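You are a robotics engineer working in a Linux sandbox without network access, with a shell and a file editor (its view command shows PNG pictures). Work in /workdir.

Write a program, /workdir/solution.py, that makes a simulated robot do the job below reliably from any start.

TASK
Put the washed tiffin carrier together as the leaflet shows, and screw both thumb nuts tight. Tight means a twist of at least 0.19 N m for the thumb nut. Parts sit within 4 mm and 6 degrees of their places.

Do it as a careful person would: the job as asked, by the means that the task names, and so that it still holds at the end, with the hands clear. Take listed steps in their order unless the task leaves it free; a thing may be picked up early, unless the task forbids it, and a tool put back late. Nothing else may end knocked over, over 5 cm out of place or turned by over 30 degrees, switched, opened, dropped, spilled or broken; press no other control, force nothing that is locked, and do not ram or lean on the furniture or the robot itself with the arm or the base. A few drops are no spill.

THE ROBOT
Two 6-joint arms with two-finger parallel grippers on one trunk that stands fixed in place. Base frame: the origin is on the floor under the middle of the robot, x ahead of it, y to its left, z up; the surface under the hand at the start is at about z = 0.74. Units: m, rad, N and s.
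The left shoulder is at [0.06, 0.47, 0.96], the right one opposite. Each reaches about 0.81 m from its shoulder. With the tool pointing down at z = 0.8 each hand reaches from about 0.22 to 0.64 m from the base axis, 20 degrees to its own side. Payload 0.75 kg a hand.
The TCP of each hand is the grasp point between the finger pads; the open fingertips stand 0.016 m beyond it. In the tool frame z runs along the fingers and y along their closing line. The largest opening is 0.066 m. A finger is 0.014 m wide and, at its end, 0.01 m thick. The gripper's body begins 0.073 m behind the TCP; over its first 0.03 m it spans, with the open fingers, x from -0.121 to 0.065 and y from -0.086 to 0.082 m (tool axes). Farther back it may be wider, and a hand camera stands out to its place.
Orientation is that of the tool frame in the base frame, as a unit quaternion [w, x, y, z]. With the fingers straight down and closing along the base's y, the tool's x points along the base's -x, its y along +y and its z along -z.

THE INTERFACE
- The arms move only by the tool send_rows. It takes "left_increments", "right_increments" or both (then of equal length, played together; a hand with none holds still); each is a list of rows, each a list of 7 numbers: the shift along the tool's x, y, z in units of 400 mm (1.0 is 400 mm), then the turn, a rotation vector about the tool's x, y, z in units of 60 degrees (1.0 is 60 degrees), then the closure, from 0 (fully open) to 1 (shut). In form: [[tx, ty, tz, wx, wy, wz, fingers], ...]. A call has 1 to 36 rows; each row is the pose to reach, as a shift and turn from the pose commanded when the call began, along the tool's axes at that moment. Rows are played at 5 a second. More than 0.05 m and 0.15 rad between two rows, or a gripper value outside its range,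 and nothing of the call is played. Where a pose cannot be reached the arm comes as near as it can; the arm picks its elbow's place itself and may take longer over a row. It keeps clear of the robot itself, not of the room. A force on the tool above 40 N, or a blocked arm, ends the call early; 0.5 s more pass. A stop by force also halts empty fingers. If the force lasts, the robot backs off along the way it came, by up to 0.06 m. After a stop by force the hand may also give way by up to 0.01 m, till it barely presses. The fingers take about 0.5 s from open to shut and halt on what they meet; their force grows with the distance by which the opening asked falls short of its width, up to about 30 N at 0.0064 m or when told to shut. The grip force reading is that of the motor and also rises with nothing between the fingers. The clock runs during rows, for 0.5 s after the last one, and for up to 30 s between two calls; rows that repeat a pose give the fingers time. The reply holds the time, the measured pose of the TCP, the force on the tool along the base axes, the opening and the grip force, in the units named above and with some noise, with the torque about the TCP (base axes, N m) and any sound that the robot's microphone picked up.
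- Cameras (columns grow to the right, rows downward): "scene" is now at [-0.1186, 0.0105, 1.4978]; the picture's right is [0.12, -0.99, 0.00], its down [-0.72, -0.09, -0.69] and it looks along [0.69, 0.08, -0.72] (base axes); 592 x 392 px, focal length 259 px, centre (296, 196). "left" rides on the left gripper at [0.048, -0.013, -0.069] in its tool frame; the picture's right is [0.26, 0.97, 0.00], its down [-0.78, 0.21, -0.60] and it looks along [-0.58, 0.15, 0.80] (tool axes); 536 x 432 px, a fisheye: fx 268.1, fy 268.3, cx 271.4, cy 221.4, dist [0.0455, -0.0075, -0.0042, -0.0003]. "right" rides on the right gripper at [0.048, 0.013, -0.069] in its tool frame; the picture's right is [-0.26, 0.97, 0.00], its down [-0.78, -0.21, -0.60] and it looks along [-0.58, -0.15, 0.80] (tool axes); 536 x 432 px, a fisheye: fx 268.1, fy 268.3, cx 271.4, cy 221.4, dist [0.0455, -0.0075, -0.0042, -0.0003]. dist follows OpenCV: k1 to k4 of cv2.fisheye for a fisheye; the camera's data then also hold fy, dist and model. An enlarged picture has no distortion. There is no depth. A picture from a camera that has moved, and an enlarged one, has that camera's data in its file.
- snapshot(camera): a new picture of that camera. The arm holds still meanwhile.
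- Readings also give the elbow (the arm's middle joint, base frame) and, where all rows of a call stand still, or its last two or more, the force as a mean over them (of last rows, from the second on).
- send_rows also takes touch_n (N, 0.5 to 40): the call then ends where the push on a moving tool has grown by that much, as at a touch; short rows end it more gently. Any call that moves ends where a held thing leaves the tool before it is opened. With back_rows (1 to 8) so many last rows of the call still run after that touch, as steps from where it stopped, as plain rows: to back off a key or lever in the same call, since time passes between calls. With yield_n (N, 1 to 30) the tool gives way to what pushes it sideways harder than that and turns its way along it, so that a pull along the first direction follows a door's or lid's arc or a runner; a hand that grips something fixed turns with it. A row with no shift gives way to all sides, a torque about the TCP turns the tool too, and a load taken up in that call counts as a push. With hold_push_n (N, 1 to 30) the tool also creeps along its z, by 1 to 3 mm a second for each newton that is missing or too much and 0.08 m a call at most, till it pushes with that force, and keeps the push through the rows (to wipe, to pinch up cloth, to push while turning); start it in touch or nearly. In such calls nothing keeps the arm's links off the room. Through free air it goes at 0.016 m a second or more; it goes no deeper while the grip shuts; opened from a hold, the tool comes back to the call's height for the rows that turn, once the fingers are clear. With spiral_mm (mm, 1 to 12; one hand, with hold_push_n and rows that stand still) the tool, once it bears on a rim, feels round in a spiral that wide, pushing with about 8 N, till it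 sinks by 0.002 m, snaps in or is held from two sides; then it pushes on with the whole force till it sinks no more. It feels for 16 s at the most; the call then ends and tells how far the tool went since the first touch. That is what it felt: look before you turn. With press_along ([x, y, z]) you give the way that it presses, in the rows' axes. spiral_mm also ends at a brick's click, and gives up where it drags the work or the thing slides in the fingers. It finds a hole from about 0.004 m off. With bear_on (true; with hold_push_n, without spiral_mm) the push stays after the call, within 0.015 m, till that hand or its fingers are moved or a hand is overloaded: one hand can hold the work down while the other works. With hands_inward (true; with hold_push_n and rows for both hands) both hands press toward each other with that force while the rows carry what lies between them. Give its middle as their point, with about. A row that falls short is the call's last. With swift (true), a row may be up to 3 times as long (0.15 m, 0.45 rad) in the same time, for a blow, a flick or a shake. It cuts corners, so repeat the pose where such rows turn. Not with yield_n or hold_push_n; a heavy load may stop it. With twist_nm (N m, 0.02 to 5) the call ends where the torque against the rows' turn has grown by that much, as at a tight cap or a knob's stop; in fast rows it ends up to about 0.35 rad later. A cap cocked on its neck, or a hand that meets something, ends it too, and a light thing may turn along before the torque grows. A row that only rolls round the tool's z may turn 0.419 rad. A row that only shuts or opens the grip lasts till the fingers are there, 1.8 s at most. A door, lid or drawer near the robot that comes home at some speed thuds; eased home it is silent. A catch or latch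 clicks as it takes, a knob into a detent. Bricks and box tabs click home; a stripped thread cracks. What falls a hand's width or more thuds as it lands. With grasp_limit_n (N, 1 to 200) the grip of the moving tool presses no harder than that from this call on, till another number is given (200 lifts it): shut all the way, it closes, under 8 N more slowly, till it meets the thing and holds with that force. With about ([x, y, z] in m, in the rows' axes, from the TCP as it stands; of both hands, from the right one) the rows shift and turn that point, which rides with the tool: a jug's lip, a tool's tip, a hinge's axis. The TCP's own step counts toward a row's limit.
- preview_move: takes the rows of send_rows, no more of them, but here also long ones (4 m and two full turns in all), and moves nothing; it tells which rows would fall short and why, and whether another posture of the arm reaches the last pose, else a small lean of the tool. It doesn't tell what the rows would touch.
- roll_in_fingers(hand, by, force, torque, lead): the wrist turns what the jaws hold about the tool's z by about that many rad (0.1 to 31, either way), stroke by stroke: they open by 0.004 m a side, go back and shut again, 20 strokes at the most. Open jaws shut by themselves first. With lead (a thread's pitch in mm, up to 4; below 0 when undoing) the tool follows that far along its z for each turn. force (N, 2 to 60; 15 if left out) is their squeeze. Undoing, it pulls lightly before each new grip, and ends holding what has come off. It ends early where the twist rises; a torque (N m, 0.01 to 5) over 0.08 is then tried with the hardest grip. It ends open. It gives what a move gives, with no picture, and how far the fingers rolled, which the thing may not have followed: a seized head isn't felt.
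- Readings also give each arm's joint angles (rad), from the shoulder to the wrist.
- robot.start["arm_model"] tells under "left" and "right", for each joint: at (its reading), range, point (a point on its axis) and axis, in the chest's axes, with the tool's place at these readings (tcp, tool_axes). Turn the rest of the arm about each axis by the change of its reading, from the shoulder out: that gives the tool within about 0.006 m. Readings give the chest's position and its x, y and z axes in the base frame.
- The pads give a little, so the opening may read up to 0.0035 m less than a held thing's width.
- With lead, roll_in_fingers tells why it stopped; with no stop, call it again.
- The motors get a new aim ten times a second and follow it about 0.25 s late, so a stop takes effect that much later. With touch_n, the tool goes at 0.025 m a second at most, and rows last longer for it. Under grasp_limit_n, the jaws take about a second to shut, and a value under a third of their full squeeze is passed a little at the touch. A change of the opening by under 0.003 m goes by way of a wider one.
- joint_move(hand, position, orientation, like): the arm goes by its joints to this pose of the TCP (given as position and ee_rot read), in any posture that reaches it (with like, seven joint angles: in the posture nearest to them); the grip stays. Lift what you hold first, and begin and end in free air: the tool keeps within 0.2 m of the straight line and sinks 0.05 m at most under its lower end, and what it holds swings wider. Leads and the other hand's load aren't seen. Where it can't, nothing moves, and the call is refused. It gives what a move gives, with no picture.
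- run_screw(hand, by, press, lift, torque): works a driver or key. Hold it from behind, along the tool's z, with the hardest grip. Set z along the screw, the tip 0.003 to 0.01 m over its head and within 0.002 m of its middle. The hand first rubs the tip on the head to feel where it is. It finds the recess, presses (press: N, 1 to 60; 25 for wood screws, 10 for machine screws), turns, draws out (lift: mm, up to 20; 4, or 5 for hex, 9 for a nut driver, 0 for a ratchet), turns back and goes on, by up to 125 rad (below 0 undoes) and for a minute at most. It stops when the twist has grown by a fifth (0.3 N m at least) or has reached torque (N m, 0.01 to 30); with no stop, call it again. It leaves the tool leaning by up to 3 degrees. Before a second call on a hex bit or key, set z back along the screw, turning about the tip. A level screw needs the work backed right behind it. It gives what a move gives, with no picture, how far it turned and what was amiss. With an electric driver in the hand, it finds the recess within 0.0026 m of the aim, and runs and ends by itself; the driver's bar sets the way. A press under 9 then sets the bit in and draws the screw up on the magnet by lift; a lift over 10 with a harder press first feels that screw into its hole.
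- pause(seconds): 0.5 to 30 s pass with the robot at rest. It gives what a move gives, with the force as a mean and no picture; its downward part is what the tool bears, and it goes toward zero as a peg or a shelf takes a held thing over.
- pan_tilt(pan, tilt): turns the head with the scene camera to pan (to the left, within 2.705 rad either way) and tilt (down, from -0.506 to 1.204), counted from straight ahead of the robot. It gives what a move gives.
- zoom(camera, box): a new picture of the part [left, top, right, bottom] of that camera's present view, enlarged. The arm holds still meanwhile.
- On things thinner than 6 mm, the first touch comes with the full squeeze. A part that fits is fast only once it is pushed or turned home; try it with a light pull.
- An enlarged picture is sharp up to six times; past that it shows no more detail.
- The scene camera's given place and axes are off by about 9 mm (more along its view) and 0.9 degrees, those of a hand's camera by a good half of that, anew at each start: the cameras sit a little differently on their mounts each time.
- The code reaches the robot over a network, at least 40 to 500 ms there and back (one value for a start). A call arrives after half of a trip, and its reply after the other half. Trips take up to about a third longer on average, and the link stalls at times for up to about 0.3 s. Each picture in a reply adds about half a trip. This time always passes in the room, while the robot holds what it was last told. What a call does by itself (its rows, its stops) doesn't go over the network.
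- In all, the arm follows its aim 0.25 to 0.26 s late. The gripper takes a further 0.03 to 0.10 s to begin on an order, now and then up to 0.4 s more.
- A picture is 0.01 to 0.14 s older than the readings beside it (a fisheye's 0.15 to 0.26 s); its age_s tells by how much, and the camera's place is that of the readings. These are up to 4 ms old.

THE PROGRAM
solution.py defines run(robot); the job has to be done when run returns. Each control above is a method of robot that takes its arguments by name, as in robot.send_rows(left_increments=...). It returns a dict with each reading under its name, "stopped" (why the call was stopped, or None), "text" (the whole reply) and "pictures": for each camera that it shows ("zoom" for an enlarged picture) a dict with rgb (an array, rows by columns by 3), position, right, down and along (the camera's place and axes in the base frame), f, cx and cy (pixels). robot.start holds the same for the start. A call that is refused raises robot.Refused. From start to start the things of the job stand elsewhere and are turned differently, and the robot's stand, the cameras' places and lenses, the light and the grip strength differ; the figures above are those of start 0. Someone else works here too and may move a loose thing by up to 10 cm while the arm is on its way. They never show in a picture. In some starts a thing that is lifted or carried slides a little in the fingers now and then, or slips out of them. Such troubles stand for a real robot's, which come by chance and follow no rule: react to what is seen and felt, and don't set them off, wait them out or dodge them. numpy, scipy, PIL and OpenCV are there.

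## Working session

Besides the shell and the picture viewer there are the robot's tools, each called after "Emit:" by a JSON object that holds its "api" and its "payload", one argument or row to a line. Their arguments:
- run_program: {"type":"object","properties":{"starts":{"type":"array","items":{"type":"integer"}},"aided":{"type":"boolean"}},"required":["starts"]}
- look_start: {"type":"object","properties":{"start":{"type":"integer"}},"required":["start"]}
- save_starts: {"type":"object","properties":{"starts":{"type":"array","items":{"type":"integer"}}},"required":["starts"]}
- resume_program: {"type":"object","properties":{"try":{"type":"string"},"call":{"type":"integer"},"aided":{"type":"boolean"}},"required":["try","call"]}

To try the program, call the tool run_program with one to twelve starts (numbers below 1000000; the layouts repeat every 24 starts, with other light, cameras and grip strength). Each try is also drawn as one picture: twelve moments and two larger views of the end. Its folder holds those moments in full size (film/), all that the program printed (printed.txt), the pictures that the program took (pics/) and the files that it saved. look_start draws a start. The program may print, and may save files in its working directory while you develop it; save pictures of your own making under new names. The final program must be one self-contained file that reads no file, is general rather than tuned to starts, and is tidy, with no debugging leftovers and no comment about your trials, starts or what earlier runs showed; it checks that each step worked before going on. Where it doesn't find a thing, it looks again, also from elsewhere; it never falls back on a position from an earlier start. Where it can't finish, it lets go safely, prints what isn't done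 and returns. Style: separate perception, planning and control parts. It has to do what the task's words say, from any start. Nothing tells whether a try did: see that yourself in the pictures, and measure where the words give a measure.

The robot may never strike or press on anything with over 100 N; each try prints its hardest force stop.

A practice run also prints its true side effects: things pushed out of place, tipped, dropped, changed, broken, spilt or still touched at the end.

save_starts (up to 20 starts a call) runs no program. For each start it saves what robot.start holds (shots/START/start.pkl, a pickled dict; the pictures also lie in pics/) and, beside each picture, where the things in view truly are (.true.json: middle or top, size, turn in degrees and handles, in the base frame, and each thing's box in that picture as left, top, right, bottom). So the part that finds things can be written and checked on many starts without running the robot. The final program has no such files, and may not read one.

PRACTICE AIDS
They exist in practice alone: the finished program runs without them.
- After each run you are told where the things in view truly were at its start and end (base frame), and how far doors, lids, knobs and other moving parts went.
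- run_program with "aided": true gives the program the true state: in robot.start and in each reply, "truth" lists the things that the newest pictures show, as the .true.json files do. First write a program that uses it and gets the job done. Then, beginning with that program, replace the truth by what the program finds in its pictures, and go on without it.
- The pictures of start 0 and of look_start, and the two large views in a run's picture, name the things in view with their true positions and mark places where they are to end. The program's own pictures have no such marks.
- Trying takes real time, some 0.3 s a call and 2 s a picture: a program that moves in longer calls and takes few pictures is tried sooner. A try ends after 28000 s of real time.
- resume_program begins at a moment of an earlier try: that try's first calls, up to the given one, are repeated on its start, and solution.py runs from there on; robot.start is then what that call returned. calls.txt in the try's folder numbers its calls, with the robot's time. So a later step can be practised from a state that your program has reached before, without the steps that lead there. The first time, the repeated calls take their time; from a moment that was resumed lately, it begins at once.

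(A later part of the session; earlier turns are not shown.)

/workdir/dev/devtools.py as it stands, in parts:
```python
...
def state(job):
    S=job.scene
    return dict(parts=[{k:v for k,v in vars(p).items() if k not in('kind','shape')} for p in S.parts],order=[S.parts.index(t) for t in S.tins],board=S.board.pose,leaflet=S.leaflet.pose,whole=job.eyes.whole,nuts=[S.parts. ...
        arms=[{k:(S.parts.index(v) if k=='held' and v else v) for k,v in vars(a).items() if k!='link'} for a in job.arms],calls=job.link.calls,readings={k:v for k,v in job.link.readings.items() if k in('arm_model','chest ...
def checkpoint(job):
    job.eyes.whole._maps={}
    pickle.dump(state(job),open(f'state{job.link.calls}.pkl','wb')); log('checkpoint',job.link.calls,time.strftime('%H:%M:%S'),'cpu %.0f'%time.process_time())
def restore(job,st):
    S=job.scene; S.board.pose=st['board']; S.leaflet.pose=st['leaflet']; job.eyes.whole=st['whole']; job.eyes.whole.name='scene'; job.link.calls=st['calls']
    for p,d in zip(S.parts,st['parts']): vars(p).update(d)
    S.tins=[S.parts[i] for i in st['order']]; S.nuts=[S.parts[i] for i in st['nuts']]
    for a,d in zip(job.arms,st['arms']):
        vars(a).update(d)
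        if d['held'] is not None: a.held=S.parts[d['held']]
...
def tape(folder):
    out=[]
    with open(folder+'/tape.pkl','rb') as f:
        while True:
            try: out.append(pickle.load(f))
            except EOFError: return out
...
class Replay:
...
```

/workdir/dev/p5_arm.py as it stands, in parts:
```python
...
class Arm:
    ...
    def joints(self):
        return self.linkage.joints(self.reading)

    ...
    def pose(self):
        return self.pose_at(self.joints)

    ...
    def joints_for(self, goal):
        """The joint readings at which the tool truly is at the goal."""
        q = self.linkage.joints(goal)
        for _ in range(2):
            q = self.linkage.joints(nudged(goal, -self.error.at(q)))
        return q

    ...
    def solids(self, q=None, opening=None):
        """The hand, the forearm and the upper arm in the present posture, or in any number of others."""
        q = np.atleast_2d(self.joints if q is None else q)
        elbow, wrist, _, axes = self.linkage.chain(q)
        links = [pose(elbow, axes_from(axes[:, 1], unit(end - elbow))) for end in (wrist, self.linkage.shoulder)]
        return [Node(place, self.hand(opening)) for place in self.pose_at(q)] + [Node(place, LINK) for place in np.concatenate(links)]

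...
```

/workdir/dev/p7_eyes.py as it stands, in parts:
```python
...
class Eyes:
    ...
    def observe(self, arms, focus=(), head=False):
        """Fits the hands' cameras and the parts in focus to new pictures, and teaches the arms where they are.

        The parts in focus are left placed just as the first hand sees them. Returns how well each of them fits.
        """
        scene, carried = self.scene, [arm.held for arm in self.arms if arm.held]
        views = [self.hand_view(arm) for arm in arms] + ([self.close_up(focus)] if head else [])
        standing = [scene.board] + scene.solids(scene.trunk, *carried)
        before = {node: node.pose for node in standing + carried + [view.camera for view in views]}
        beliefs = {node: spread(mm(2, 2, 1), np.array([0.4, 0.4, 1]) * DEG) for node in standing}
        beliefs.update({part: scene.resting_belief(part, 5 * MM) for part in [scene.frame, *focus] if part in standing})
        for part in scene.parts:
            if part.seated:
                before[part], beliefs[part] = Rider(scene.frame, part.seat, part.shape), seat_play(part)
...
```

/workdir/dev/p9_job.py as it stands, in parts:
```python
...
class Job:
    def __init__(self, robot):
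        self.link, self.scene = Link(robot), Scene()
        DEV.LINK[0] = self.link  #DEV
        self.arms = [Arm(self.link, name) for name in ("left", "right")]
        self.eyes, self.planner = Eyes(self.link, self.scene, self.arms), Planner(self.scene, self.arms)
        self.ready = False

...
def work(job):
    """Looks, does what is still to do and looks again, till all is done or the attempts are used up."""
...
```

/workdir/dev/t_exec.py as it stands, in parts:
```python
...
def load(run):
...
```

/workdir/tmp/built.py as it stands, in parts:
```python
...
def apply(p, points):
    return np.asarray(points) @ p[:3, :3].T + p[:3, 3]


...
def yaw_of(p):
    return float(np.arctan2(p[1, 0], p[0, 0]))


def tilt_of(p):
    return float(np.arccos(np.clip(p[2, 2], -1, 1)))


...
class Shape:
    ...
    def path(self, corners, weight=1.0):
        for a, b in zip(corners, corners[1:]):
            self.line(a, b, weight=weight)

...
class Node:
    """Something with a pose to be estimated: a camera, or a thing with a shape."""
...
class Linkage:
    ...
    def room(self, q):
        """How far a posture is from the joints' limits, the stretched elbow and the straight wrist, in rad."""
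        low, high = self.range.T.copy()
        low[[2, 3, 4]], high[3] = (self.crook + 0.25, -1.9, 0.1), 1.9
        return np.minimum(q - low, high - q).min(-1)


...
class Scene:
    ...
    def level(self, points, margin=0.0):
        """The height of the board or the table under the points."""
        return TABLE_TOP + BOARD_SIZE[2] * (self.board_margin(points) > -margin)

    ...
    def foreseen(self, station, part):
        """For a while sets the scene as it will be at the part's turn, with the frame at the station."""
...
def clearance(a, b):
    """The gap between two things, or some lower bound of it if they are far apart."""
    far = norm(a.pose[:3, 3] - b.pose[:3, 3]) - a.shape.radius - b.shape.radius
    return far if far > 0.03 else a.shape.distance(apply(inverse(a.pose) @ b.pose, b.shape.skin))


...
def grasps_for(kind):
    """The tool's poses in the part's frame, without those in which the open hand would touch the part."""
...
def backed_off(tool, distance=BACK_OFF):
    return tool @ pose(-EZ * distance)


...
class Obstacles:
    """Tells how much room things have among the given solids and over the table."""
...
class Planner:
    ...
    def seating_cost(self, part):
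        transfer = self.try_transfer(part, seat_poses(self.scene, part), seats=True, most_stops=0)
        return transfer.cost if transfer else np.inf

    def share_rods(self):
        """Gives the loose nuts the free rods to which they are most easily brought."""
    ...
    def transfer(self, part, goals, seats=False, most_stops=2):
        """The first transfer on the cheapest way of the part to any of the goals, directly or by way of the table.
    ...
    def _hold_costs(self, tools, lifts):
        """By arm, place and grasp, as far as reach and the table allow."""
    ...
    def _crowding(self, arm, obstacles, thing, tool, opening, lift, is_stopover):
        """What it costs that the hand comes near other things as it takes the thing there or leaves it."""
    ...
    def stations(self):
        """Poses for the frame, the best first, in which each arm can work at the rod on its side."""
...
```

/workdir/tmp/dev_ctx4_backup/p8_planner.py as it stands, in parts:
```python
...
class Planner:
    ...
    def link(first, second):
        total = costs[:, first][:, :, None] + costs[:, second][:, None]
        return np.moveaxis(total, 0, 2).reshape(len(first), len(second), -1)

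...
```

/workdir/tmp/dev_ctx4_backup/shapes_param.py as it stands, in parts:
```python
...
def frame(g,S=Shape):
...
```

View /workdir/tmp/m.png

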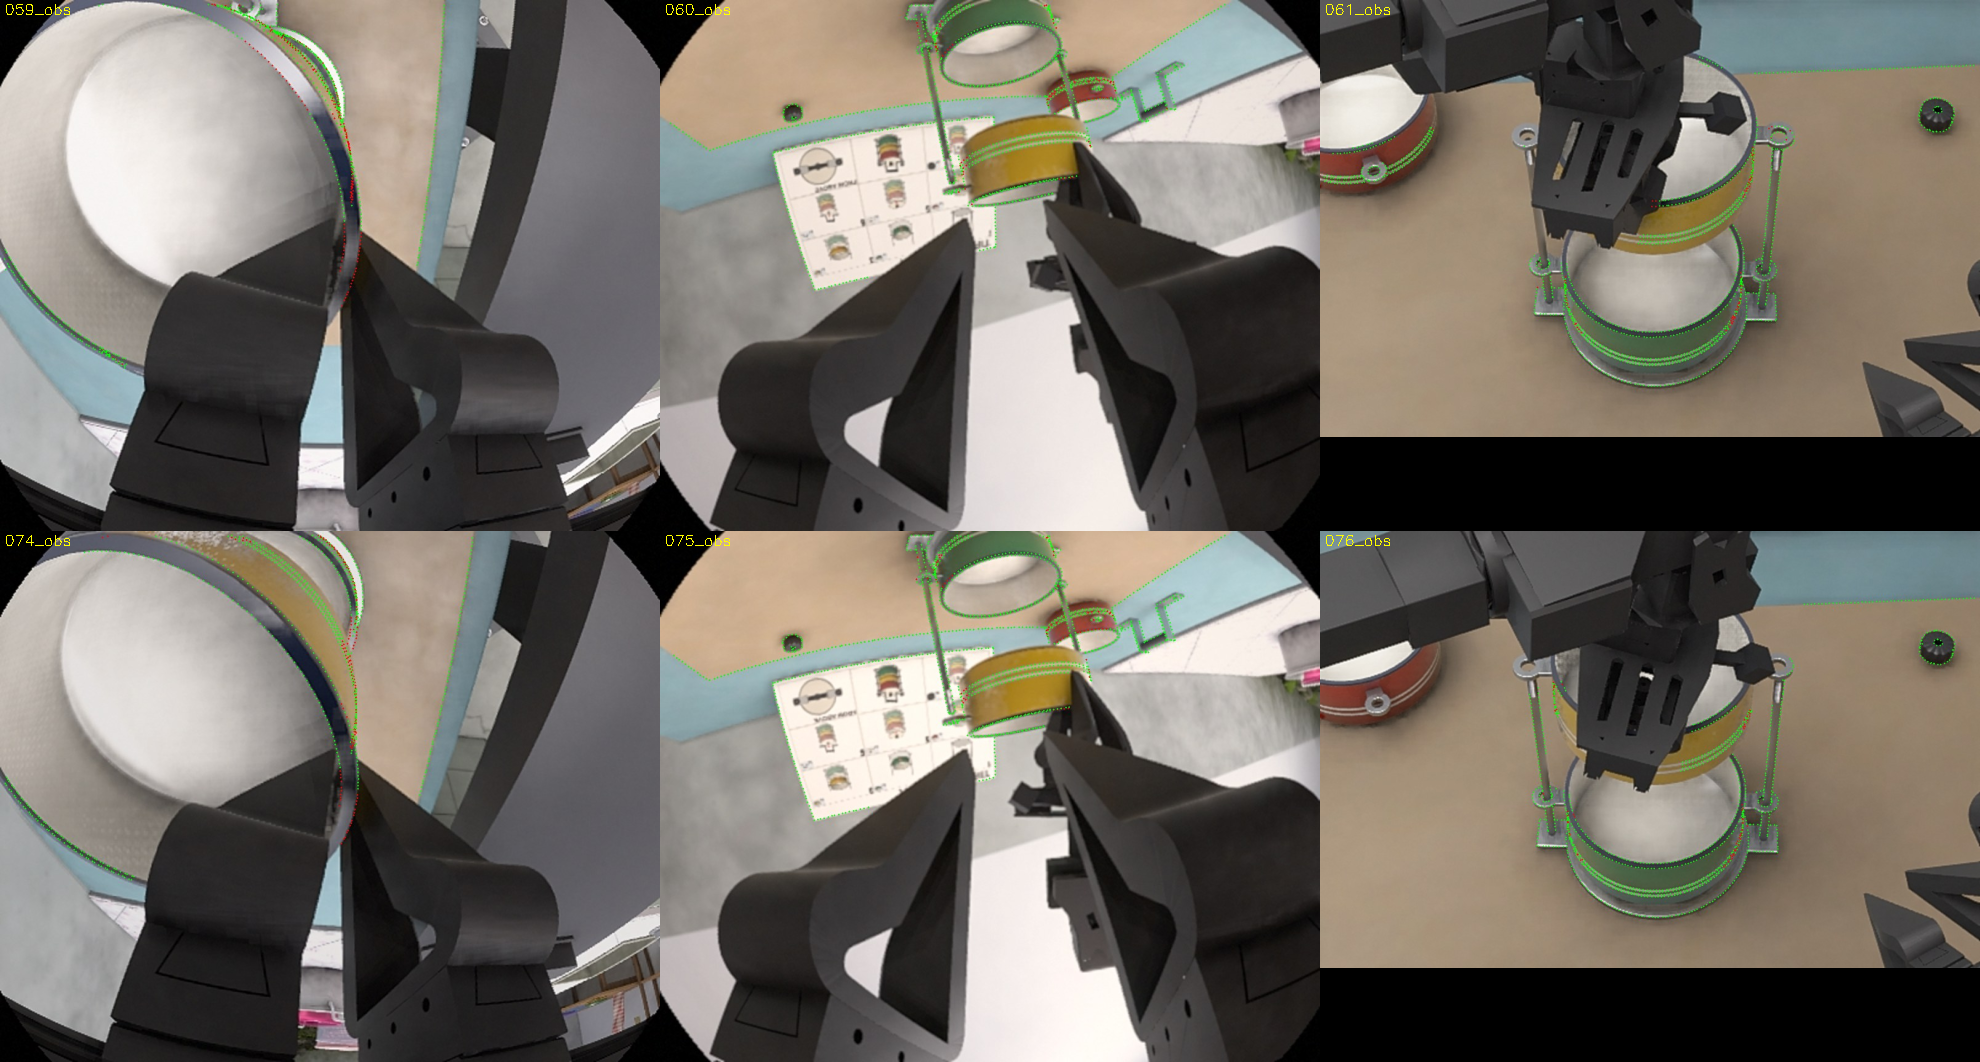

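```bash
cd /workdir; cat dev/replay.py; python - <<'E'
p='dev/devtools.py'; s=open(p).read()
s=s.replace("def checkpoint(job):",'''JOB=[None]
def dump(tag,**info):
    """Appends the state before a perception step to states.pkl."""
    job=JOB[0]
    if job is None or not SHOW[0]: return
    st=state(job); st['whole']=job.eyes.whole.camera.pose; st['readings']=None; S=job.scene
    ix=lambda v:[ix(x) for x in v] if isinstance(v,(list,tuple)) else S.parts.index(v) if any(v is p for p in S.parts) else job.arms.index(v) if any(v is a for a in job.arms) else v
    with open('states.pkl','ab') as f: pickle.dump((tag,job.link.calls,{k:ix(v) for k,v in info.items()},st),f)
def states(folder):
    with open(folder+'/states.pkl','rb') as f:
        while True:
            try: yield pickle.load(f)
            except EOFError: return
def checkpoint(job):''')
open(p,'w').write(s)
p='dev/p7_eyes.py'; s=open(p).read()
s=s.replace('''        scene, carried = self.scene, [arm.held''','''        DEV.dump('observe', arms=arms, focus=focus, head=head)  #DEV
        scene, carried = self.scene, [arm.held''')
open(p,'w').write(s)
p='dev/p9_job.py'; s=open(p).read()
s=s.replace("DEV.LINK[0] = self.link  #DEV","DEV.LINK[0], DEV.JOB[0] = self.link, self  #DEV")
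open(p,'w').write(s)
E
rm -rf tmp/old; mkdir -p tmp/old; cp dev/*.py tmp/old/
cat > tmp/old/redo.py <<'E'
import sys,os; os.environ['OMP_NUM_THREADS']=os.environ['OPENBLAS_NUM_THREADS']='1'; sys.path.insert(0,'/workdir/tmp/old')
from p9_job import *
r=sys.argv[1]; d='/workdir/tmp/redo_'+r; os.makedirs(d,exist_ok=True); os.chdir(d); DEV.show=lambda *a:0; DEV.checkpoint=lambda j:0
try: work(Job(DEV.Replay('/workdir/runs/'+r,last=int(sys.argv[2]))))
except DEV.End as e: print(e)
os.system(f'cp states.pkl /workdir/runs/{r}/')
E
(python tmp/old/redo.py 026_start39 440 > tmp/r39.txt 2>&1 &) ; (sh -c 'python tmp/old/redo.py 026_start26 290 > tmp/r26.txt 2>&1; python tmp/old/redo.py 026_start24 420 > tmp/r24.txt 2>&1' &) ; sleep 1; echo started
```

```text
"""replay.py RUN [solution]: runs a solution against a recorded tape in /workdir/tmp/replay"""
import sys,os,shutil,runpy,time
os.environ['OMP_NUM_THREADS']=os.environ['OPENBLAS_NUM_THREADS']='1'; sys.path.insert(0,'/workdir/dev')
import devtools as D
folder='/workdir/runs/'+sys.argv[1]; d='/workdir/tmp/replay'; shutil.rmtree(d,ignore_errors=True); os.makedirs(d); os.chdir(d)
t=time.time()
try: runpy.run_path(sys.argv[2] if len(sys.argv)>2 else folder+'/solution.py')['run'](D.Replay(folder))
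except D.End as e: print('END',e)
print('took %.0f s'%(time.time()-t))
started
```

```bash
cd /workdir/dev; cat t_why.py; cat > st.py <<'E'
import os; os.environ['OMP_NUM_THREADS']=os.environ['OPENBLAS_NUM_THREADS']='1'
import sys,time,pickle; from p9_job import *; from dbg import fmt,overlay
np.set_printoptions(linewidth=200,suppress=True,precision=3)
def at(run,call):
    """The job as it stood at a checkpoint, on the tape."""
    os.makedirs('/workdir/tmp/st',exist_ok=True); os.chdir('/workdir/tmp/st'); R=DEV.Replay('/workdir/runs/'+run); job=Job(R); DEV.JOB[0]=None
    DEV.restore(job,pickle.load(open(f'/workdir/runs/{run}/state{call}.pkl','rb'))); seek(job,call); job.ready=True; return job
def seek(job,call):
    R=job.link.robot; R.i=job.link.calls=call
    for n,a,r in R.T[1:call+1]: job.link.readings.update({k:v for k,v in r.items() if k!='pictures'})
E
cat > t_f.py <<'E'
from st import *
job=at('026_start30',31); S,P=job.scene,job.planner
for p in S.parts: print(p.name,p.pose[:3,3],round(yaw_of(p.pose)/DEG))
st=list(islice(P.stations(),0,60,6))
G=grasps_for(FRAME); tools=S.frame.pose[None,None]@G.poses
c=P._hold_costs(tools,np.array([LIFT])); print(np.isfinite(c).sum(-1))
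for a in job.arms: print(a.name,a.linkage.room(a.joints_for(tools[0])).round(2),a.linkage.room(a.linkage.joints(tools[0])).round(2))
for s in st[:3]:
    c=P._hold_costs(s[None,None]@G.poses,np.array([LIFT])); print(np.isfinite(c).sum(-1))
    try: P.transfer(S.frame,s[None])
    except Trouble as e: print(e)
E
python t_f.py
```

```text
import sys; sys.path.insert(0,'/workdir/dev')
from t_plan import *
def setup(s):
    R=Kin(s); job=Job(R); S=job.scene; truth_scene(s,S)
    for a in job.arms: a.fix_command(); a.follow(a.joints_for(parking(a)[None]))
    return job,S,job.planner
def why(job,part,place,lift=LIFT,top=6):
    S=job.scene; P=job.planner; g=grasps_for(part.kind); c=P._hold_costs((place@g.poses)[None],np.array([lift]))[:,0]+g.costs/2; ob=Obstacles(S,S.solids(part))
    print(part.name,place[:3,3].round(3),'tilt',round(tilt_of(place)/DEG),'reachable',np.isfinite(c).sum(1))
    for a,arm in enumerate(job.arms):
        ks=np.argsort(c[a])[:np.isfinite(c[a]).sum()]
        cr=np.array([P._crowding(arm,ob,Node(place,part.shape),place@g.poses[k],g.openings[k],lift,False) for k in ks])
        print(' ',arm.name,'clear',np.isfinite(cr).sum(),[(int(k),round(float(c[a,k]),2),round(float(x),2),round(tilt_of(place@g.poses[k]@pose(rotation=DOWN))/DEG)) for k,x in zip(ks,cr) if np.isfinite(x)][:top])
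        for k,x in list(zip(ks,cr))[:3]:
            if np.isinf(x):
                sol=arm.solids(arm.joints_for(np.array([place@g.poses[k],backed_off(place@g.poses[k])])),g.openings[k])
                print('     ',k,'lean',round(tilt_of(place@g.poses[k]@pose(rotation=DOWN))/DEG),[(getattr(o,'name','furn'),round(min(clearance(n,o) for n in sol)*1000)) for o in S.solids(part) if min(clearance(n,o) for n in sol)<0.005],'floor',round(min((apply(n.pose,n.shape.skin)[:,2]-S.level(apply(n.pose,n.shape.skin),0.002)).min() for n in sol)*1000))
if __name__=='__main__':
    job,S,P=setup(int(sys.argv[1])); st=next(P.stations())
    for part in S.sequence():
        if part.name!=sys.argv[2]: continue
        print('NOW'); why(job,part,part.pose)
        with S.foreseen(st,part):
            print('LATER'); why(job,part,part.pose)
tin [ 0.688 -0.398  0.751] 67
tin [0.68  0.135 0.75 ] 60
tin [0.452 0.155 0.752] -12
lid [ 0.508 -0.348  0.75 ] 0
frame [ 0.501 -0.1    0.751] -82
handle [ 0.662 -0.097  0.75 ] 112
nut [ 0.391 -0.327  0.748] 0
nut [ 0.363 -0.25   0.746] 0
[[ 2]
 [20]]
left [-0.25 -0.25 -0.25 -0.25 -0.25 -0.25 -0.25 -0.25 -0.25 -0.25 -0.25 -0.25 -0.25 -0.25 -0.25 -0.25 -0.25 -0.25 -0.25 -0.25 -0.25 -0.25 -0.25 -0.25 -0.25 -0.25 -0.25 -0.25 -0.25 -0.25 -0.25 -0.25 -0.25
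 -0.25 -0.25 -0.25  0.18  0.18 -0.25 -0.25  0.22  0.22 -0.25 -0.25] [-0.25 -0.25 -0.25 -0.25 -0.25 -0.25 -0.25 -0.25 -0.25 -0.25 -0.25 -0.25 -0.25 -0.25 -0.25 -0.25 -0.25 -0.25 -0.25 -0.25 -0.25 -0.25 -0.25 -0.25 -0.25 -0.25 -0.25 -0.25 -0.25 -0.25 -0.25 -0.25 -0.25
 -0.25 -0.25 -0.25  0.17  0.17 -0.25 -0.25  0.22  0.22 -0.25 -0.25]
right [ 0.36  0.5   0.43  0.65  0.11  0.11  0.58  0.75 -0.25 -0.25  0.51  0.51 -0.25 -0.25  0.38  0.39 -0.25 -0.25  0.18  0.18 -0.35 -0.36 -0.25 -0.25 -0.09 -0.11 -0.25 -0.25  0.4   0.4  -0.25 -0.25  0.5
  0.5  -0.25 -0.25  0.55  0.55 -0.25 -0.25  0.55  0.55 -0.25 -0.25] [ 0.37  0.51  0.44  0.66  0.09  0.09  0.59  0.76 -0.25 -0.25  0.52  0.52 -0.25 -0.25  0.39  0.39 -0.26 -0.26  0.22  0.22 -0.37 -0.37 -0.25 -0.25 -0.1  -0.1  -0.25 -0.25  0.42  0.42 -0.25 -0.25  0.52
  0.52 -0.25 -0.25  0.56  0.56 -0.25 -0.25  0.56  0.56 -0.25 -0.25]
```

```bash
cd /workdir/dev; cat >> st.py <<'E'
def why(job,part,place,lift=LIFT,top=6):
    S=job.scene; P=job.planner; g=grasps_for(part.kind); c=P._hold_costs((place@g.poses)[None],np.array([lift]))[:,0]+g.costs/2; ob=Obstacles(S,S.solids(part))
    print(part.name,place[:3,3].round(3),'axis',place[:3,2].round(2),'reachable',np.isfinite(c).sum(1))
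    for a,arm in enumerate(job.arms):
        ks=np.argsort(c[a])[:np.isfinite(c[a]).sum()]
        cr=np.array([P._crowding(arm,ob,Node(place,part.shape),place@g.poses[k],g.openings[k],lift,False) for k in ks])
        print(' ',arm.name,'clear',np.isfinite(cr).sum(),[(int(k),round(float(c[a,k]),2),round(float(x),2),round(tilt_of(place@g.poses[k]@pose(rotation=DOWN))/DEG)) for k,x in zip(ks,cr) if np.isfinite(x)][:top])
        rows=[]
        for k,x in zip(ks,cr):
            if np.isinf(x):
                sol=arm.solids(arm.joints_for(np.array([place@g.poses[k],backed_off(place@g.poses[k])])),g.openings[k])
                L=[(getattr(o,'name','furn'),round(min(clearance(n,o) for n in sol)*1000)) for o in S.solids(part)]; L=[l for l in L if l[1]<5]
                fl=round(min((apply(n.pose,n.shape.skin)[:,2]-S.level(apply(n.pose,n.shape.skin),0.002)).min() for n in sol)*1000)
                rows.append((-min([l[1] for l in L]+[fl]),int(k),round(tilt_of(place@g.poses[k]@pose(rotation=DOWN))/DEG),L,fl))
        for r in sorted(rows)[:3]: print('     ',r[1:])
E
cat > t_f.py <<'E'
from st import *
for run,call,c0 in(('026_start26',341,33),('026_start39',515,31)):
    job=at(run,call); S,P=job.scene,job.planner; print(S.frame.pose[:3,3])
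    for n in S.nuts:
        if not n.seated: why(job,n,n.pose)
    job=at(run,c0); S,P=job.scene,job.planner; st=next(P.stations())
    with S.foreseen(st,S.nuts[0]): P.share_rods()
    for n in S.nuts:
        print('now'); why(job,n,n.pose)
        with S.foreseen(st,n): print('later',P.seating_cost(n)); why(job,n,n.pose)
E
python t_f.py; tail -1 ../tmp/redo_*/log.txt
```

```text
[0.342 0.018 0.753]
nut [0.216 0.114 0.753] axis [-0.88 -0.48 -0.  ] reachable [7 3]
  left clear 0 []
      (24, 30, [('furn', -1), ('tin', 1), ('tin', 2), ('tin', 1), ('lid', -1), ('frame', 1)], -1)
      (25, 30, [('tin', 1), ('tin', 1), ('tin', 1), ('lid', -1), ('frame', -4)], -1)
      (21, 0, [('furn', -5)], 3)
  right clear 0 []
      (17, 23, [('furn', -20)], 4)
      (13, 45, [('furn', -22)], 3)
      (16, 23, [('furn', -23)], -1)
   station [0.35  0.008] [-0.012 -0.075  0.     0.     0.    -0.175] 0.68
   plan nut [(0, 35, 0, 5)] [0.99, 0.66] 158
now
nut [0.618 0.123 0.74 ] axis [0. 0. 1.] reachable [7 0]
  left clear 0 []
      (34, 30, [('handle', -3)], 2)
      (38, 45, [('handle', -3)], 0)
      (60, 30, [('handle', -6)], 2)
  right clear 0 []
   plan nut [(0, 35, 0, 5)] [0.99, 0.66] 158
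later 1.6505388309203763
nut [0.618 0.123 0.74 ] axis [0. 0. 1.] reachable [7 0]
  left clear 7 [(60, 0.79, 0.0, 30), (34, 0.99, 0.0, 30), (35, 0.99, 0.0, 30), (38, 1.04, 0.0, 45), (86, 1.05, 0.0, 30), (87, 1.06, 0.0, 30)]
  right clear 0 []
now
nut [0.216 0.114 0.753] axis [-0.88 -0.48 -0.  ] reachable [7 3]
  left clear 0 []
      (24, 30, [('furn', -1), ('frame', 3)], -1)
      (25, 30, [('frame', 1)], -1)
      (21, 0, [('furn', -5)], 3)
  right clear 0 []
      (17, 23, [('furn', -20)], 4)
      (13, 45, [('furn', -22)], 3)
      (16, 23, [('furn', -23)], -1)
later inf
nut [0.216 0.114 0.753] axis [-0.88 -0.48 -0.  ] reachable [7 3]
  left clear 0 []
      (24, 30, [('furn', -1), ('tin', 3)], -1)
      (25, 30, [('tin', 3)], -1)
      (21, 0, [('furn', -5)], 3)
  right clear 0 []
      (17, 23, [('furn', -20)], 4)
      (13, 45, [('furn', -22)], 3)
      (16, 23, [('furn', -23)], -1)
[ 0.363 -0.004  0.752]
nut [ 0.23  -0.108  0.745] axis [0. 0. 1.] reachable [3 9]
  left clear 0 []
      (60, 30, [('furn', -15)], -3)
      (61, 30, [('furn', -21)], -2)
      (64, 45, [('furn', -23)], -3)
  right clear 0 []
      (60, 30, [('furn', -15)], -3)
      (112, 30, [('furn', -15)], -3)
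      (38, 45, [('furn', -20)], -3)
   station [0.362 0.008] [-0.012  0.112  0.     0.     0.    -1.396] 0.99
   plan nut [(1, 52, 0, 3)] [0.2, 0.2] 86
now
nut [ 0.53  -0.215  0.75 ] axis [0. 0. 1.] reachable [ 0 50]
  left clear 0 []
  right clear 34 [(108, 0.08, 0.18, 15), (82, 0.09, 0.33, 15), (83, 0.09, 0.47, 15), (135, 0.09, 0.21, 15), (134, 0.09, 0.0, 15), (56, 0.15, 0.26, 15)]
      (27, 0, [('frame', 2)], 5)
      (6, 30, [('tin', 1)], 4)
      (31, 15, [('frame', 1)], 4)
   plan nut [(1, 52, 0, 3)] [0.2, 0.2] 86
later 0.4000381756290783
nut [ 0.53  -0.215  0.75 ] axis [0. 0. 1.] reachable [ 0 50]
  left clear 0 []
  right clear 50 [(108, 0.08, 0.0, 15), (82, 0.09, 0.0, 15), (83, 0.09, 0.0, 15), (135, 0.09, 0.0, 15), (134, 0.09, 0.0, 15), (56, 0.15, 0.0, 15)]
now
nut [ 0.23  -0.108  0.744] axis [0. 0. 1.] reachable [3 8]
  left clear 0 []
      (60, 30, [('furn', -15)], -4)
      (61, 30, [('furn', -20)], -3)
      (64, 45, [('furn', -24)], -4)
  right clear 0 []
      (60, 30, [('furn', -15)], -4)
      (112, 30, [('furn', -15)], -4)
      (61, 30, [('furn', -20)], -3)
later inf
nut [ 0.23  -0.108  0.744] axis [0. 0. 1.] reachable [3 8]
  left clear 0 []
      (60, 30, [('furn', -15)], -4)
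      (61, 30, [('furn', -20)], -3)
      (64, 45, [('furn', -24)], -4)
  right clear 0 []
      (60, 30, [('furn', -15)], -4)
      (112, 30, [('furn', -15)], -4)
      (61, 30, [('furn', -20)], -3)tail: option used in invalid context -- 1
```

```bash
cd /workdir; ls; wc -l dev/*.py; ps aux | grep python | head
```

```text
dev
pics
runs
shots
solution.py
start0
tmp
    11 dev/a_dither.py
     9 dev/a_prof.py
    46 dev/base.py
    19 dev/build.py
    51 dev/calib.py
    16 dev/dbg.py
    81 dev/devtools.py
    19 dev/fake.py
    28 dev/kin.py
    11 dev/meas.py
    15 dev/mont.py
   108 dev/p1_geometry.py
   442 dev/p2_vision.py
   187 dev/p3_parts.py
    83 dev/p4_linkage.py
   205 dev/p5_arm.py
   260 dev/p6_scene.py
   187 dev/p7_eyes.py
   373 dev/p8_planner.py
   440 dev/p9_job.py
     9 dev/replay.py
    80 dev/shapes_param.py
     2 dev/sol_dev.py
    25 dev/st.py
    12 dev/t_clear.py
    23 dev/t_exec.py
    10 dev/t_f.py
    27 dev/t_hand.py
    49 dev/t_plan.py
    18 dev/t_survey.py
    24 dev/t_why.py
     7 dev/tr.py
    23 dev/x_dither.py
    26 dev/x_prof.py
  2926 total
agent     6225  0.0  0.1   5260  4180 ?        S    14:23   0:00 sh -c python tmp/old/redo.py 026_start26 290 > tmp/r26.txt 2>&1; python tmp/old/redo.py 026_start24 420 > tmp/r24.txt 2>&1
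agent     6288  0.0  0.0   4320  2652 ?        S    14:25   0:00 grep python
```

```bash
cd /workdir/dev; cat p1_geometry.py p3_parts.py
```

```text
import cv2
import numpy as np
from scipy.linalg import block_diag
from scipy.spatial.transform import Rotation

# ======================================================================================
# Rigid-body helpers. A pose is a 4 x 4 matrix, and most functions take stacks of them.
# Lengths are in m and angles in rad.
# ======================================================================================

MM = 0.001
DEG = np.pi / 180
EX, EY, EZ = np.eye(3)
NEXT, LAST = np.array([(1, 2, 0), (2, 0, 1)])


def cross(a, b):
    """As np.cross, which is slow on small arrays."""
    a, b = np.asarray(a), np.asarray(b)
    return a.take(NEXT, -1) * b.take(LAST, -1) - a.take(LAST, -1) * b.take(NEXT, -1)


def rot(vector):
    vector = np.array(vector, float)
    return Rotation.from_rotvec(vector.reshape(-1, 3)).as_matrix().reshape(vector.shape + (3,))


def rotvec(p):
    return Rotation.from_matrix(p[..., :3, :3].reshape(-1, 3, 3)).as_rotvec().reshape(p.shape[:-2] + (3,))


def pose(position=(0, 0, 0), rotation=np.eye(3)):
    result = np.zeros(np.broadcast_shapes(np.shape(position)[:-1], np.shape(rotation)[:-2]) + (4, 4))
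    result[..., :3, :3], result[..., :3, 3], result[..., 3, 3] = rotation, position, 1
    return result


def upright(x, y, z, yaw=0.0):
    return pose((x, y, z), rot(EZ * yaw))


def about_z(angles):
    return pose(rotation=rot(np.outer(angles, EZ)))


def inverse(p):
    back = np.swapaxes(p[..., :3, :3], -1, -2)
    return pose(-(back @ p[..., :3, 3:])[..., 0], back)


def apply(p, points):
    return np.asarray(points) @ p[:3, :3].T + p[:3, 3]


def shifted(p, shift):
    return pose(p[..., :3, 3] + shift, p[..., :3, :3])


def nudged(p, step):
    """The pose shifted by step[:3] and turned about its own origin by step[3:], in base axes."""
    return pose(p[..., :3, 3] + step[..., :3], rot(step[..., 3:]) @ p[..., :3, :3])


def difference(a, b):
    """The step that nudges pose b into pose a."""
    return np.concatenate([a[..., :3, 3] - b[..., :3, 3], rotvec(a @ inverse(b))], -1)


def blend(a, b, share):
    return nudged(a, share * difference(b, a))


def axes_from(y, z):
    return np.stack([cross(y, z), y, z], -1)


def orthonormal(matrix):
    u, _, vt = np.linalg.svd(matrix)
    return u @ vt


def unit(v):
    return v / (np.linalg.norm(v, axis=-1, keepdims=True) + 1e-12)


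def norm(v):
    return float(np.linalg.norm(v))


def yaw_of(p):
    return float(np.arctan2(p[1, 0], p[0, 0]))


def tilt_of(p):
    return float(np.arccos(np.clip(p[2, 2], -1, 1)))


def wrap(angle, period=2 * np.pi):
    return (angle + period / 2) % period - period / 2


def heading(angle):
    return np.array([np.cos(angle), np.sin(angle), 0.0])


def lever(arm):
    """Turns a nudge about one point into the same motion as a nudge about the point that lies at arm from it."""
    return np.block([[np.eye(3), cross(np.eye(3), arm).T], [np.zeros((3, 3)), np.eye(3)]])
from p2_vision import *  #DEV

# ======================================================================================
# Perception 2: the shapes of the carrier's parts, of the furniture and of the hands.
# A part's frame lies in the middle of its underside, with x through its two holes.
# ======================================================================================

ROD_X, ROD_TOP, BASE_TOP = 74.1 * MM, 181 * MM, 5 * MM
RIM_TOP, LUG_LOW, TIN_PITCH = 54.3 * MM, 40 * MM, 50 * MM
LID_TOP, KNOB_TOP = 9 * MM, 32 * MM
FOOT_TOP, BAR_Z = 3 * MM, 61.7 * MM
NUT_TOP, NUT_MIDDLE, NUT_RADIUS, NUT_GRIP = 17 * MM, 11.5 * MM, 12.7 * MM, 23 * MM
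THREAD_START, THREAD_END, THREAD_PITCH = 175 * MM, 168 * MM, 1 * MM
BOARD_SIZE = np.array([0.36, 0.66, 0.01])
TABLE_TOP, TRUNK_FRONT, TRUNK_TOP = 0.74, 0.15, 0.89
LEAFLET_FACE = np.array([(-0.0965, 0.21, 0.009), (-0.0965, -0.21, 0.009), (0.056, -0.21, 0.265), (0.056, 0.21, 0.265)])
FINGER_TIP, WIDEST = 17 * MM, 66 * MM


def mm(*values):
    return np.array(values, float) * MM


def base_shape():
    shape = Shape()
    shape.circle(EZ * BASE_TOP, 63.9 * MM)
    shape.cylinder((0, 0), 63.4 * MM, 0, 4.7 * MM)
    return shape


def frame_shape():
    shape = base_shape()
    for k in (1, -1):
        rod = EX * k * ROD_X
        shape.path([mm(k * 64, 11, 5), mm(k * 84, 11, 5), mm(k * 84, -11, 5), mm(k * 64, -11, 5)])
        shape.limb(rod + mm(0, 0, 8), rod + mm(0, 0, 164), 2.65 * MM)
        shape.limb(rod + mm(0, 0, 166), rod + mm(0, 0, 180), 3.0 * MM, weight=3)
        shape.circle(rod + EZ * ROD_TOP, 2.3 * MM, weight=2)
        shape.cylinder(rod[:2], 2.4 * MM, 0, ROD_TOP - 0.5 * MM)
        shape.box(mm(k * 64, -10.6, 0), mm(k * 83.6, 10.6, 4.6))
    return shape


def tin_shape():
    shape = Shape()
    shape.circle(EZ * RIM_TOP, 57.05 * MM, shade=-1)
    shape.circle(EZ * RIM_TOP, 60.85 * MM, shade=1, weight=0.5)
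    shape.limb(mm(0, 0, 8), mm(0, 0, 40), 60.25 * MM)
    for z in (19.3, 25.3):
        for k in (1, -1):
            shape.circle(mm(0, 0, z - 1.3 * k), 60.25 * MM, shade=k, weight=0.5, side=EZ)
    shape.cylinder((0, 0), 58.8 * MM, 3 * MM, 53.5 * MM, lid=False)
    for k in (1, -1):
        lug = EX * k * ROD_X + mm(0, 0, 43.9)
        shape.circle(lug, 4.5 * MM, weight=3)
        shape.circle(lug, 9 * MM, weight=3, arc=np.arccos(k) + np.array([-2.4, 2.4]))
        shape.cylinder(lug[:2], 8.6 * MM, LUG_LOW + 2.5 * MM, 43.4 * MM)
    return shape


def lid_shape():
    shape = Shape()
    shape.circle(EZ * LID_TOP, 61 * MM, shade=-1)
    for z in (18, 30.3):
        shape.circle(mm(0, 0, z), 11.85 * MM, shade=CONTOUR, weight=2)
    shape.limb(mm(0, 0, 18), mm(0, 0, 30), 11.85 * MM, shade=1, weight=2)
    shape.cylinder((0, 0), 11.4 * MM, LID_TOP, 30 * MM)
    shape.cylinder((0, 0), 60.5 * MM, 5.5 * MM, LID_TOP - 0.4 * MM)
    return shape


def handle_shape():
    shape = Shape()
    for k in (1, -1):
        shape.path([mm(k * 38, 13, 3), mm(k * 86, 13, 3), mm(k * 86, -13, 3), mm(k * 38, -13, 3)])
        shape.circle(EX * k * ROD_X + EZ * FOOT_TOP, 4.05 * MM, weight=2)
        shape.path([mm(k * 36.5, 13, 4), mm(k * 36.5, 13, 72), mm(k * 36.5, -13, 72), mm(k * 36.5, -13, 4)], weight=0.6)
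        shape.path([mm(k * 34.2, 13, 4), mm(k * 34.2, 13, 72), mm(k * 34.2, -13, 72), mm(k * 34.2, -13, 4)], weight=0.6)
        shape.box(mm(k * 34.5, -12.7, 0), mm(k * 36.2, 12.7, 71.7))
        shape.box(mm(k * 36.2, -12.7, 0), mm(k * 85.7, 12.7, 2.7))
    shape.limb(mm(-33, 0, 0) + EZ * BAR_Z, mm(33, 0, 0) + EZ * BAR_Z, 7.7 * MM, shade=1, weight=2)
    shape.hull([mm(x, 7.3 * np.cos(a), 7.3 * np.sin(a)) + EZ * BAR_Z for x in (34, -34) for a in np.arange(12) * 30 * DEG])
    return shape


def nut_shape():
    shape = Shape(spacing=0.6 * MM, mesh=4 * MM)
    for z in (5.5, 16.7):
        shape.circle(mm(0, 0, z), NUT_RADIUS, shade=CONTOUR)
    shape.limb(mm(0, 0, 6), mm(0, 0, 16), NUT_RADIUS + 0.2 * MM, shade=1)
    shape.circle(EZ * NUT_TOP, 3.3 * MM, shade=1, weight=3)
    shape.circle(mm(0, 0, 0), 3.3 * MM, shade=1)
    shape.circle(mm(0, 0, 0.2), 7.5 * MM, shade=CONTOUR)
    shape.limb(mm(0, 0, 0.5), mm(0, 0, 5), 7.5 * MM, shade=1)
    shape.cylinder((0, 0), 12.2 * MM, 5.8 * MM, 16.6 * MM)
    shape.cylinder((0, 0), 7.1 * MM, 0.4 * MM, 5.8 * MM)
    return shape


def board_shape():
    """The board's frame lies in the middle of its top."""
    shape = Shape(spacing=3 * MM, mesh=0.1)
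    shape.path([BOARD_SIZE * (x, y, 0) / 2 for x, y in ((1, 1), (-1, 1), (-1, -1), (1, -1), (1, 1))])
    shape.box(BOARD_SIZE * (-0.49, -0.49, -1), BOARD_SIZE * (0.49, 0.49, -0.1))
    return shape


def leaflet_shape():
    shape = Shape(spacing=3 * MM, mesh=20 * MM)
    middle = LEAFLET_FACE.mean(0)
    for a, b in zip(LEAFLET_FACE, np.roll(LEAFLET_FACE, 1, 0)):
        shape.line(a, b, side=unit(middle - (a + b) / 2), shade=1)
    inset = LEAFLET_FACE * (1, 0.99, 0.99) + mm(2, 0, 0)
    shape.hull(np.r_[inset, [mm(x, y, 0) for x in (-94, 96) for y in (208, -208)]])
    return shape


def trunk_shape():
    shape = Shape(mesh=20 * MM)
    shape.box((0.08, -0.56, 0.72), (TRUNK_FRONT, 0.56, TRUNK_TOP))
    return shape


class Kind:
    """A sort of part. Its rests are the poses in which it lies still on a level spot at the origin,
    each with the turn after which it looks the same again (0 if it is round). It is sought by its mark."""

    def __init__(self, name, mass, shape, *rests, mark=None):
        self.name, self.mass, self.shape, self.rests, self.mark = name, mass, shape, rests, mark or shape
        self.round = not rests[0][1]

    def stances(self, step, spin=False):
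        """The rests at all the turns that look different; with spin, a round rest is turned too."""
        return np.concatenate([about_z(np.arange(0, (period or (2 * np.pi if spin else step)) - 1e-6, step)) @ rest
                               for rest, period in self.rests])


def on_side(angle, height, shift):
    return pose((0, shift, height), rot(EX * angle))


FRAME = Kind("frame", 0.35, frame_shape(), (pose(), np.pi), mark=base_shape())
TIN = Kind("tin", 0.12, tin_shape(), (pose(), np.pi))
LID = Kind("lid", 0.06, lid_shape(), (pose(), 0))
HANDLE = Kind("handle", 0.06, handle_shape(), (pose(), np.pi), (on_side(90 * DEG, 13 * MM, 30 * MM), 2 * np.pi))
NUT = Kind("nut", 0.01, nut_shape(), (pose(), 0), (on_side(45 * DEG, 5.3 * MM, 8 * MM), 2 * np.pi),
           (on_side(90 * DEG, NUT_RADIUS, 11 * MM), 2 * np.pi))


@lru_cache(None)
def finger_edges(opening_mm):
    """The fingers' outline as the camera on the same hand sees it."""
    shape = Shape()
    tip_out, tip_in, root_out, root_in = mm(6.35, 2, 17.15), mm(-3.4, -0.1, 17.15), mm(14.4, 19.75, -23), mm(-25.2, 6, -43)
    for k in (1, -1):
        on = lambda p: (p + mm(0, opening_mm / 2, 0)) * (1, k, 1)
        shape.line(on(tip_out), on(0.1 * tip_out + 0.9 * root_out), side=k * EY, shade=1)
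        shape.line(on(tip_in), on(root_in), side=-k * EY, shade=1)
        shape.line(on(tip_out * (1, 0, 1)), on(tip_in), side=-k * EY, shade=1)
    return shape


@lru_cache(None)
def hand_shape(opening_mm, side, camera=True):
    """The gripper in the tool frame; side is +1 for the left hand and -1 for the right one."""
    shape = Shape(mesh=12 * MM)
    finger = [(7, -0.5, 18), (-4.5, -0.5, 18), (7, 3, 18), (-4.5, 3, 18), (17, 22, -28), (-20, 22, -28),
              (-31, 4, -55), (-31, 30, -55), (22, 4, -50), (22, 28, -50), (-31, 4, -74), (-31, 30, -74), (18, 30, -74)]
    for k in (1, -1):
        shape.hull([mm(x, k * (y + opening_mm / 2), z) for x, y, z in finger])
    shape.box(mm(-36, -86, -100), mm(26, 86, -73))
    shape.box(mm(-40, -38, -150), mm(34, 38, -100))
    shape.box(mm(-121, -22, -140), mm(-36, 22, -73))
    shape.box(mm(-26, -34, -225), mm(26, 34, -150))
    if camera:
        shape.box(mm(26, -13 * side - 15, -100), mm(66, -13 * side + 15, -64))
    return shape


def link_shape():
    """The upper arm or the forearm, along z from the elbow."""
    shape = Shape(mesh=25 * MM)
    shape.cylinder((0, 0), 0.042, -0.03, 0.32)
    return shape


LINK = link_shape()
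```

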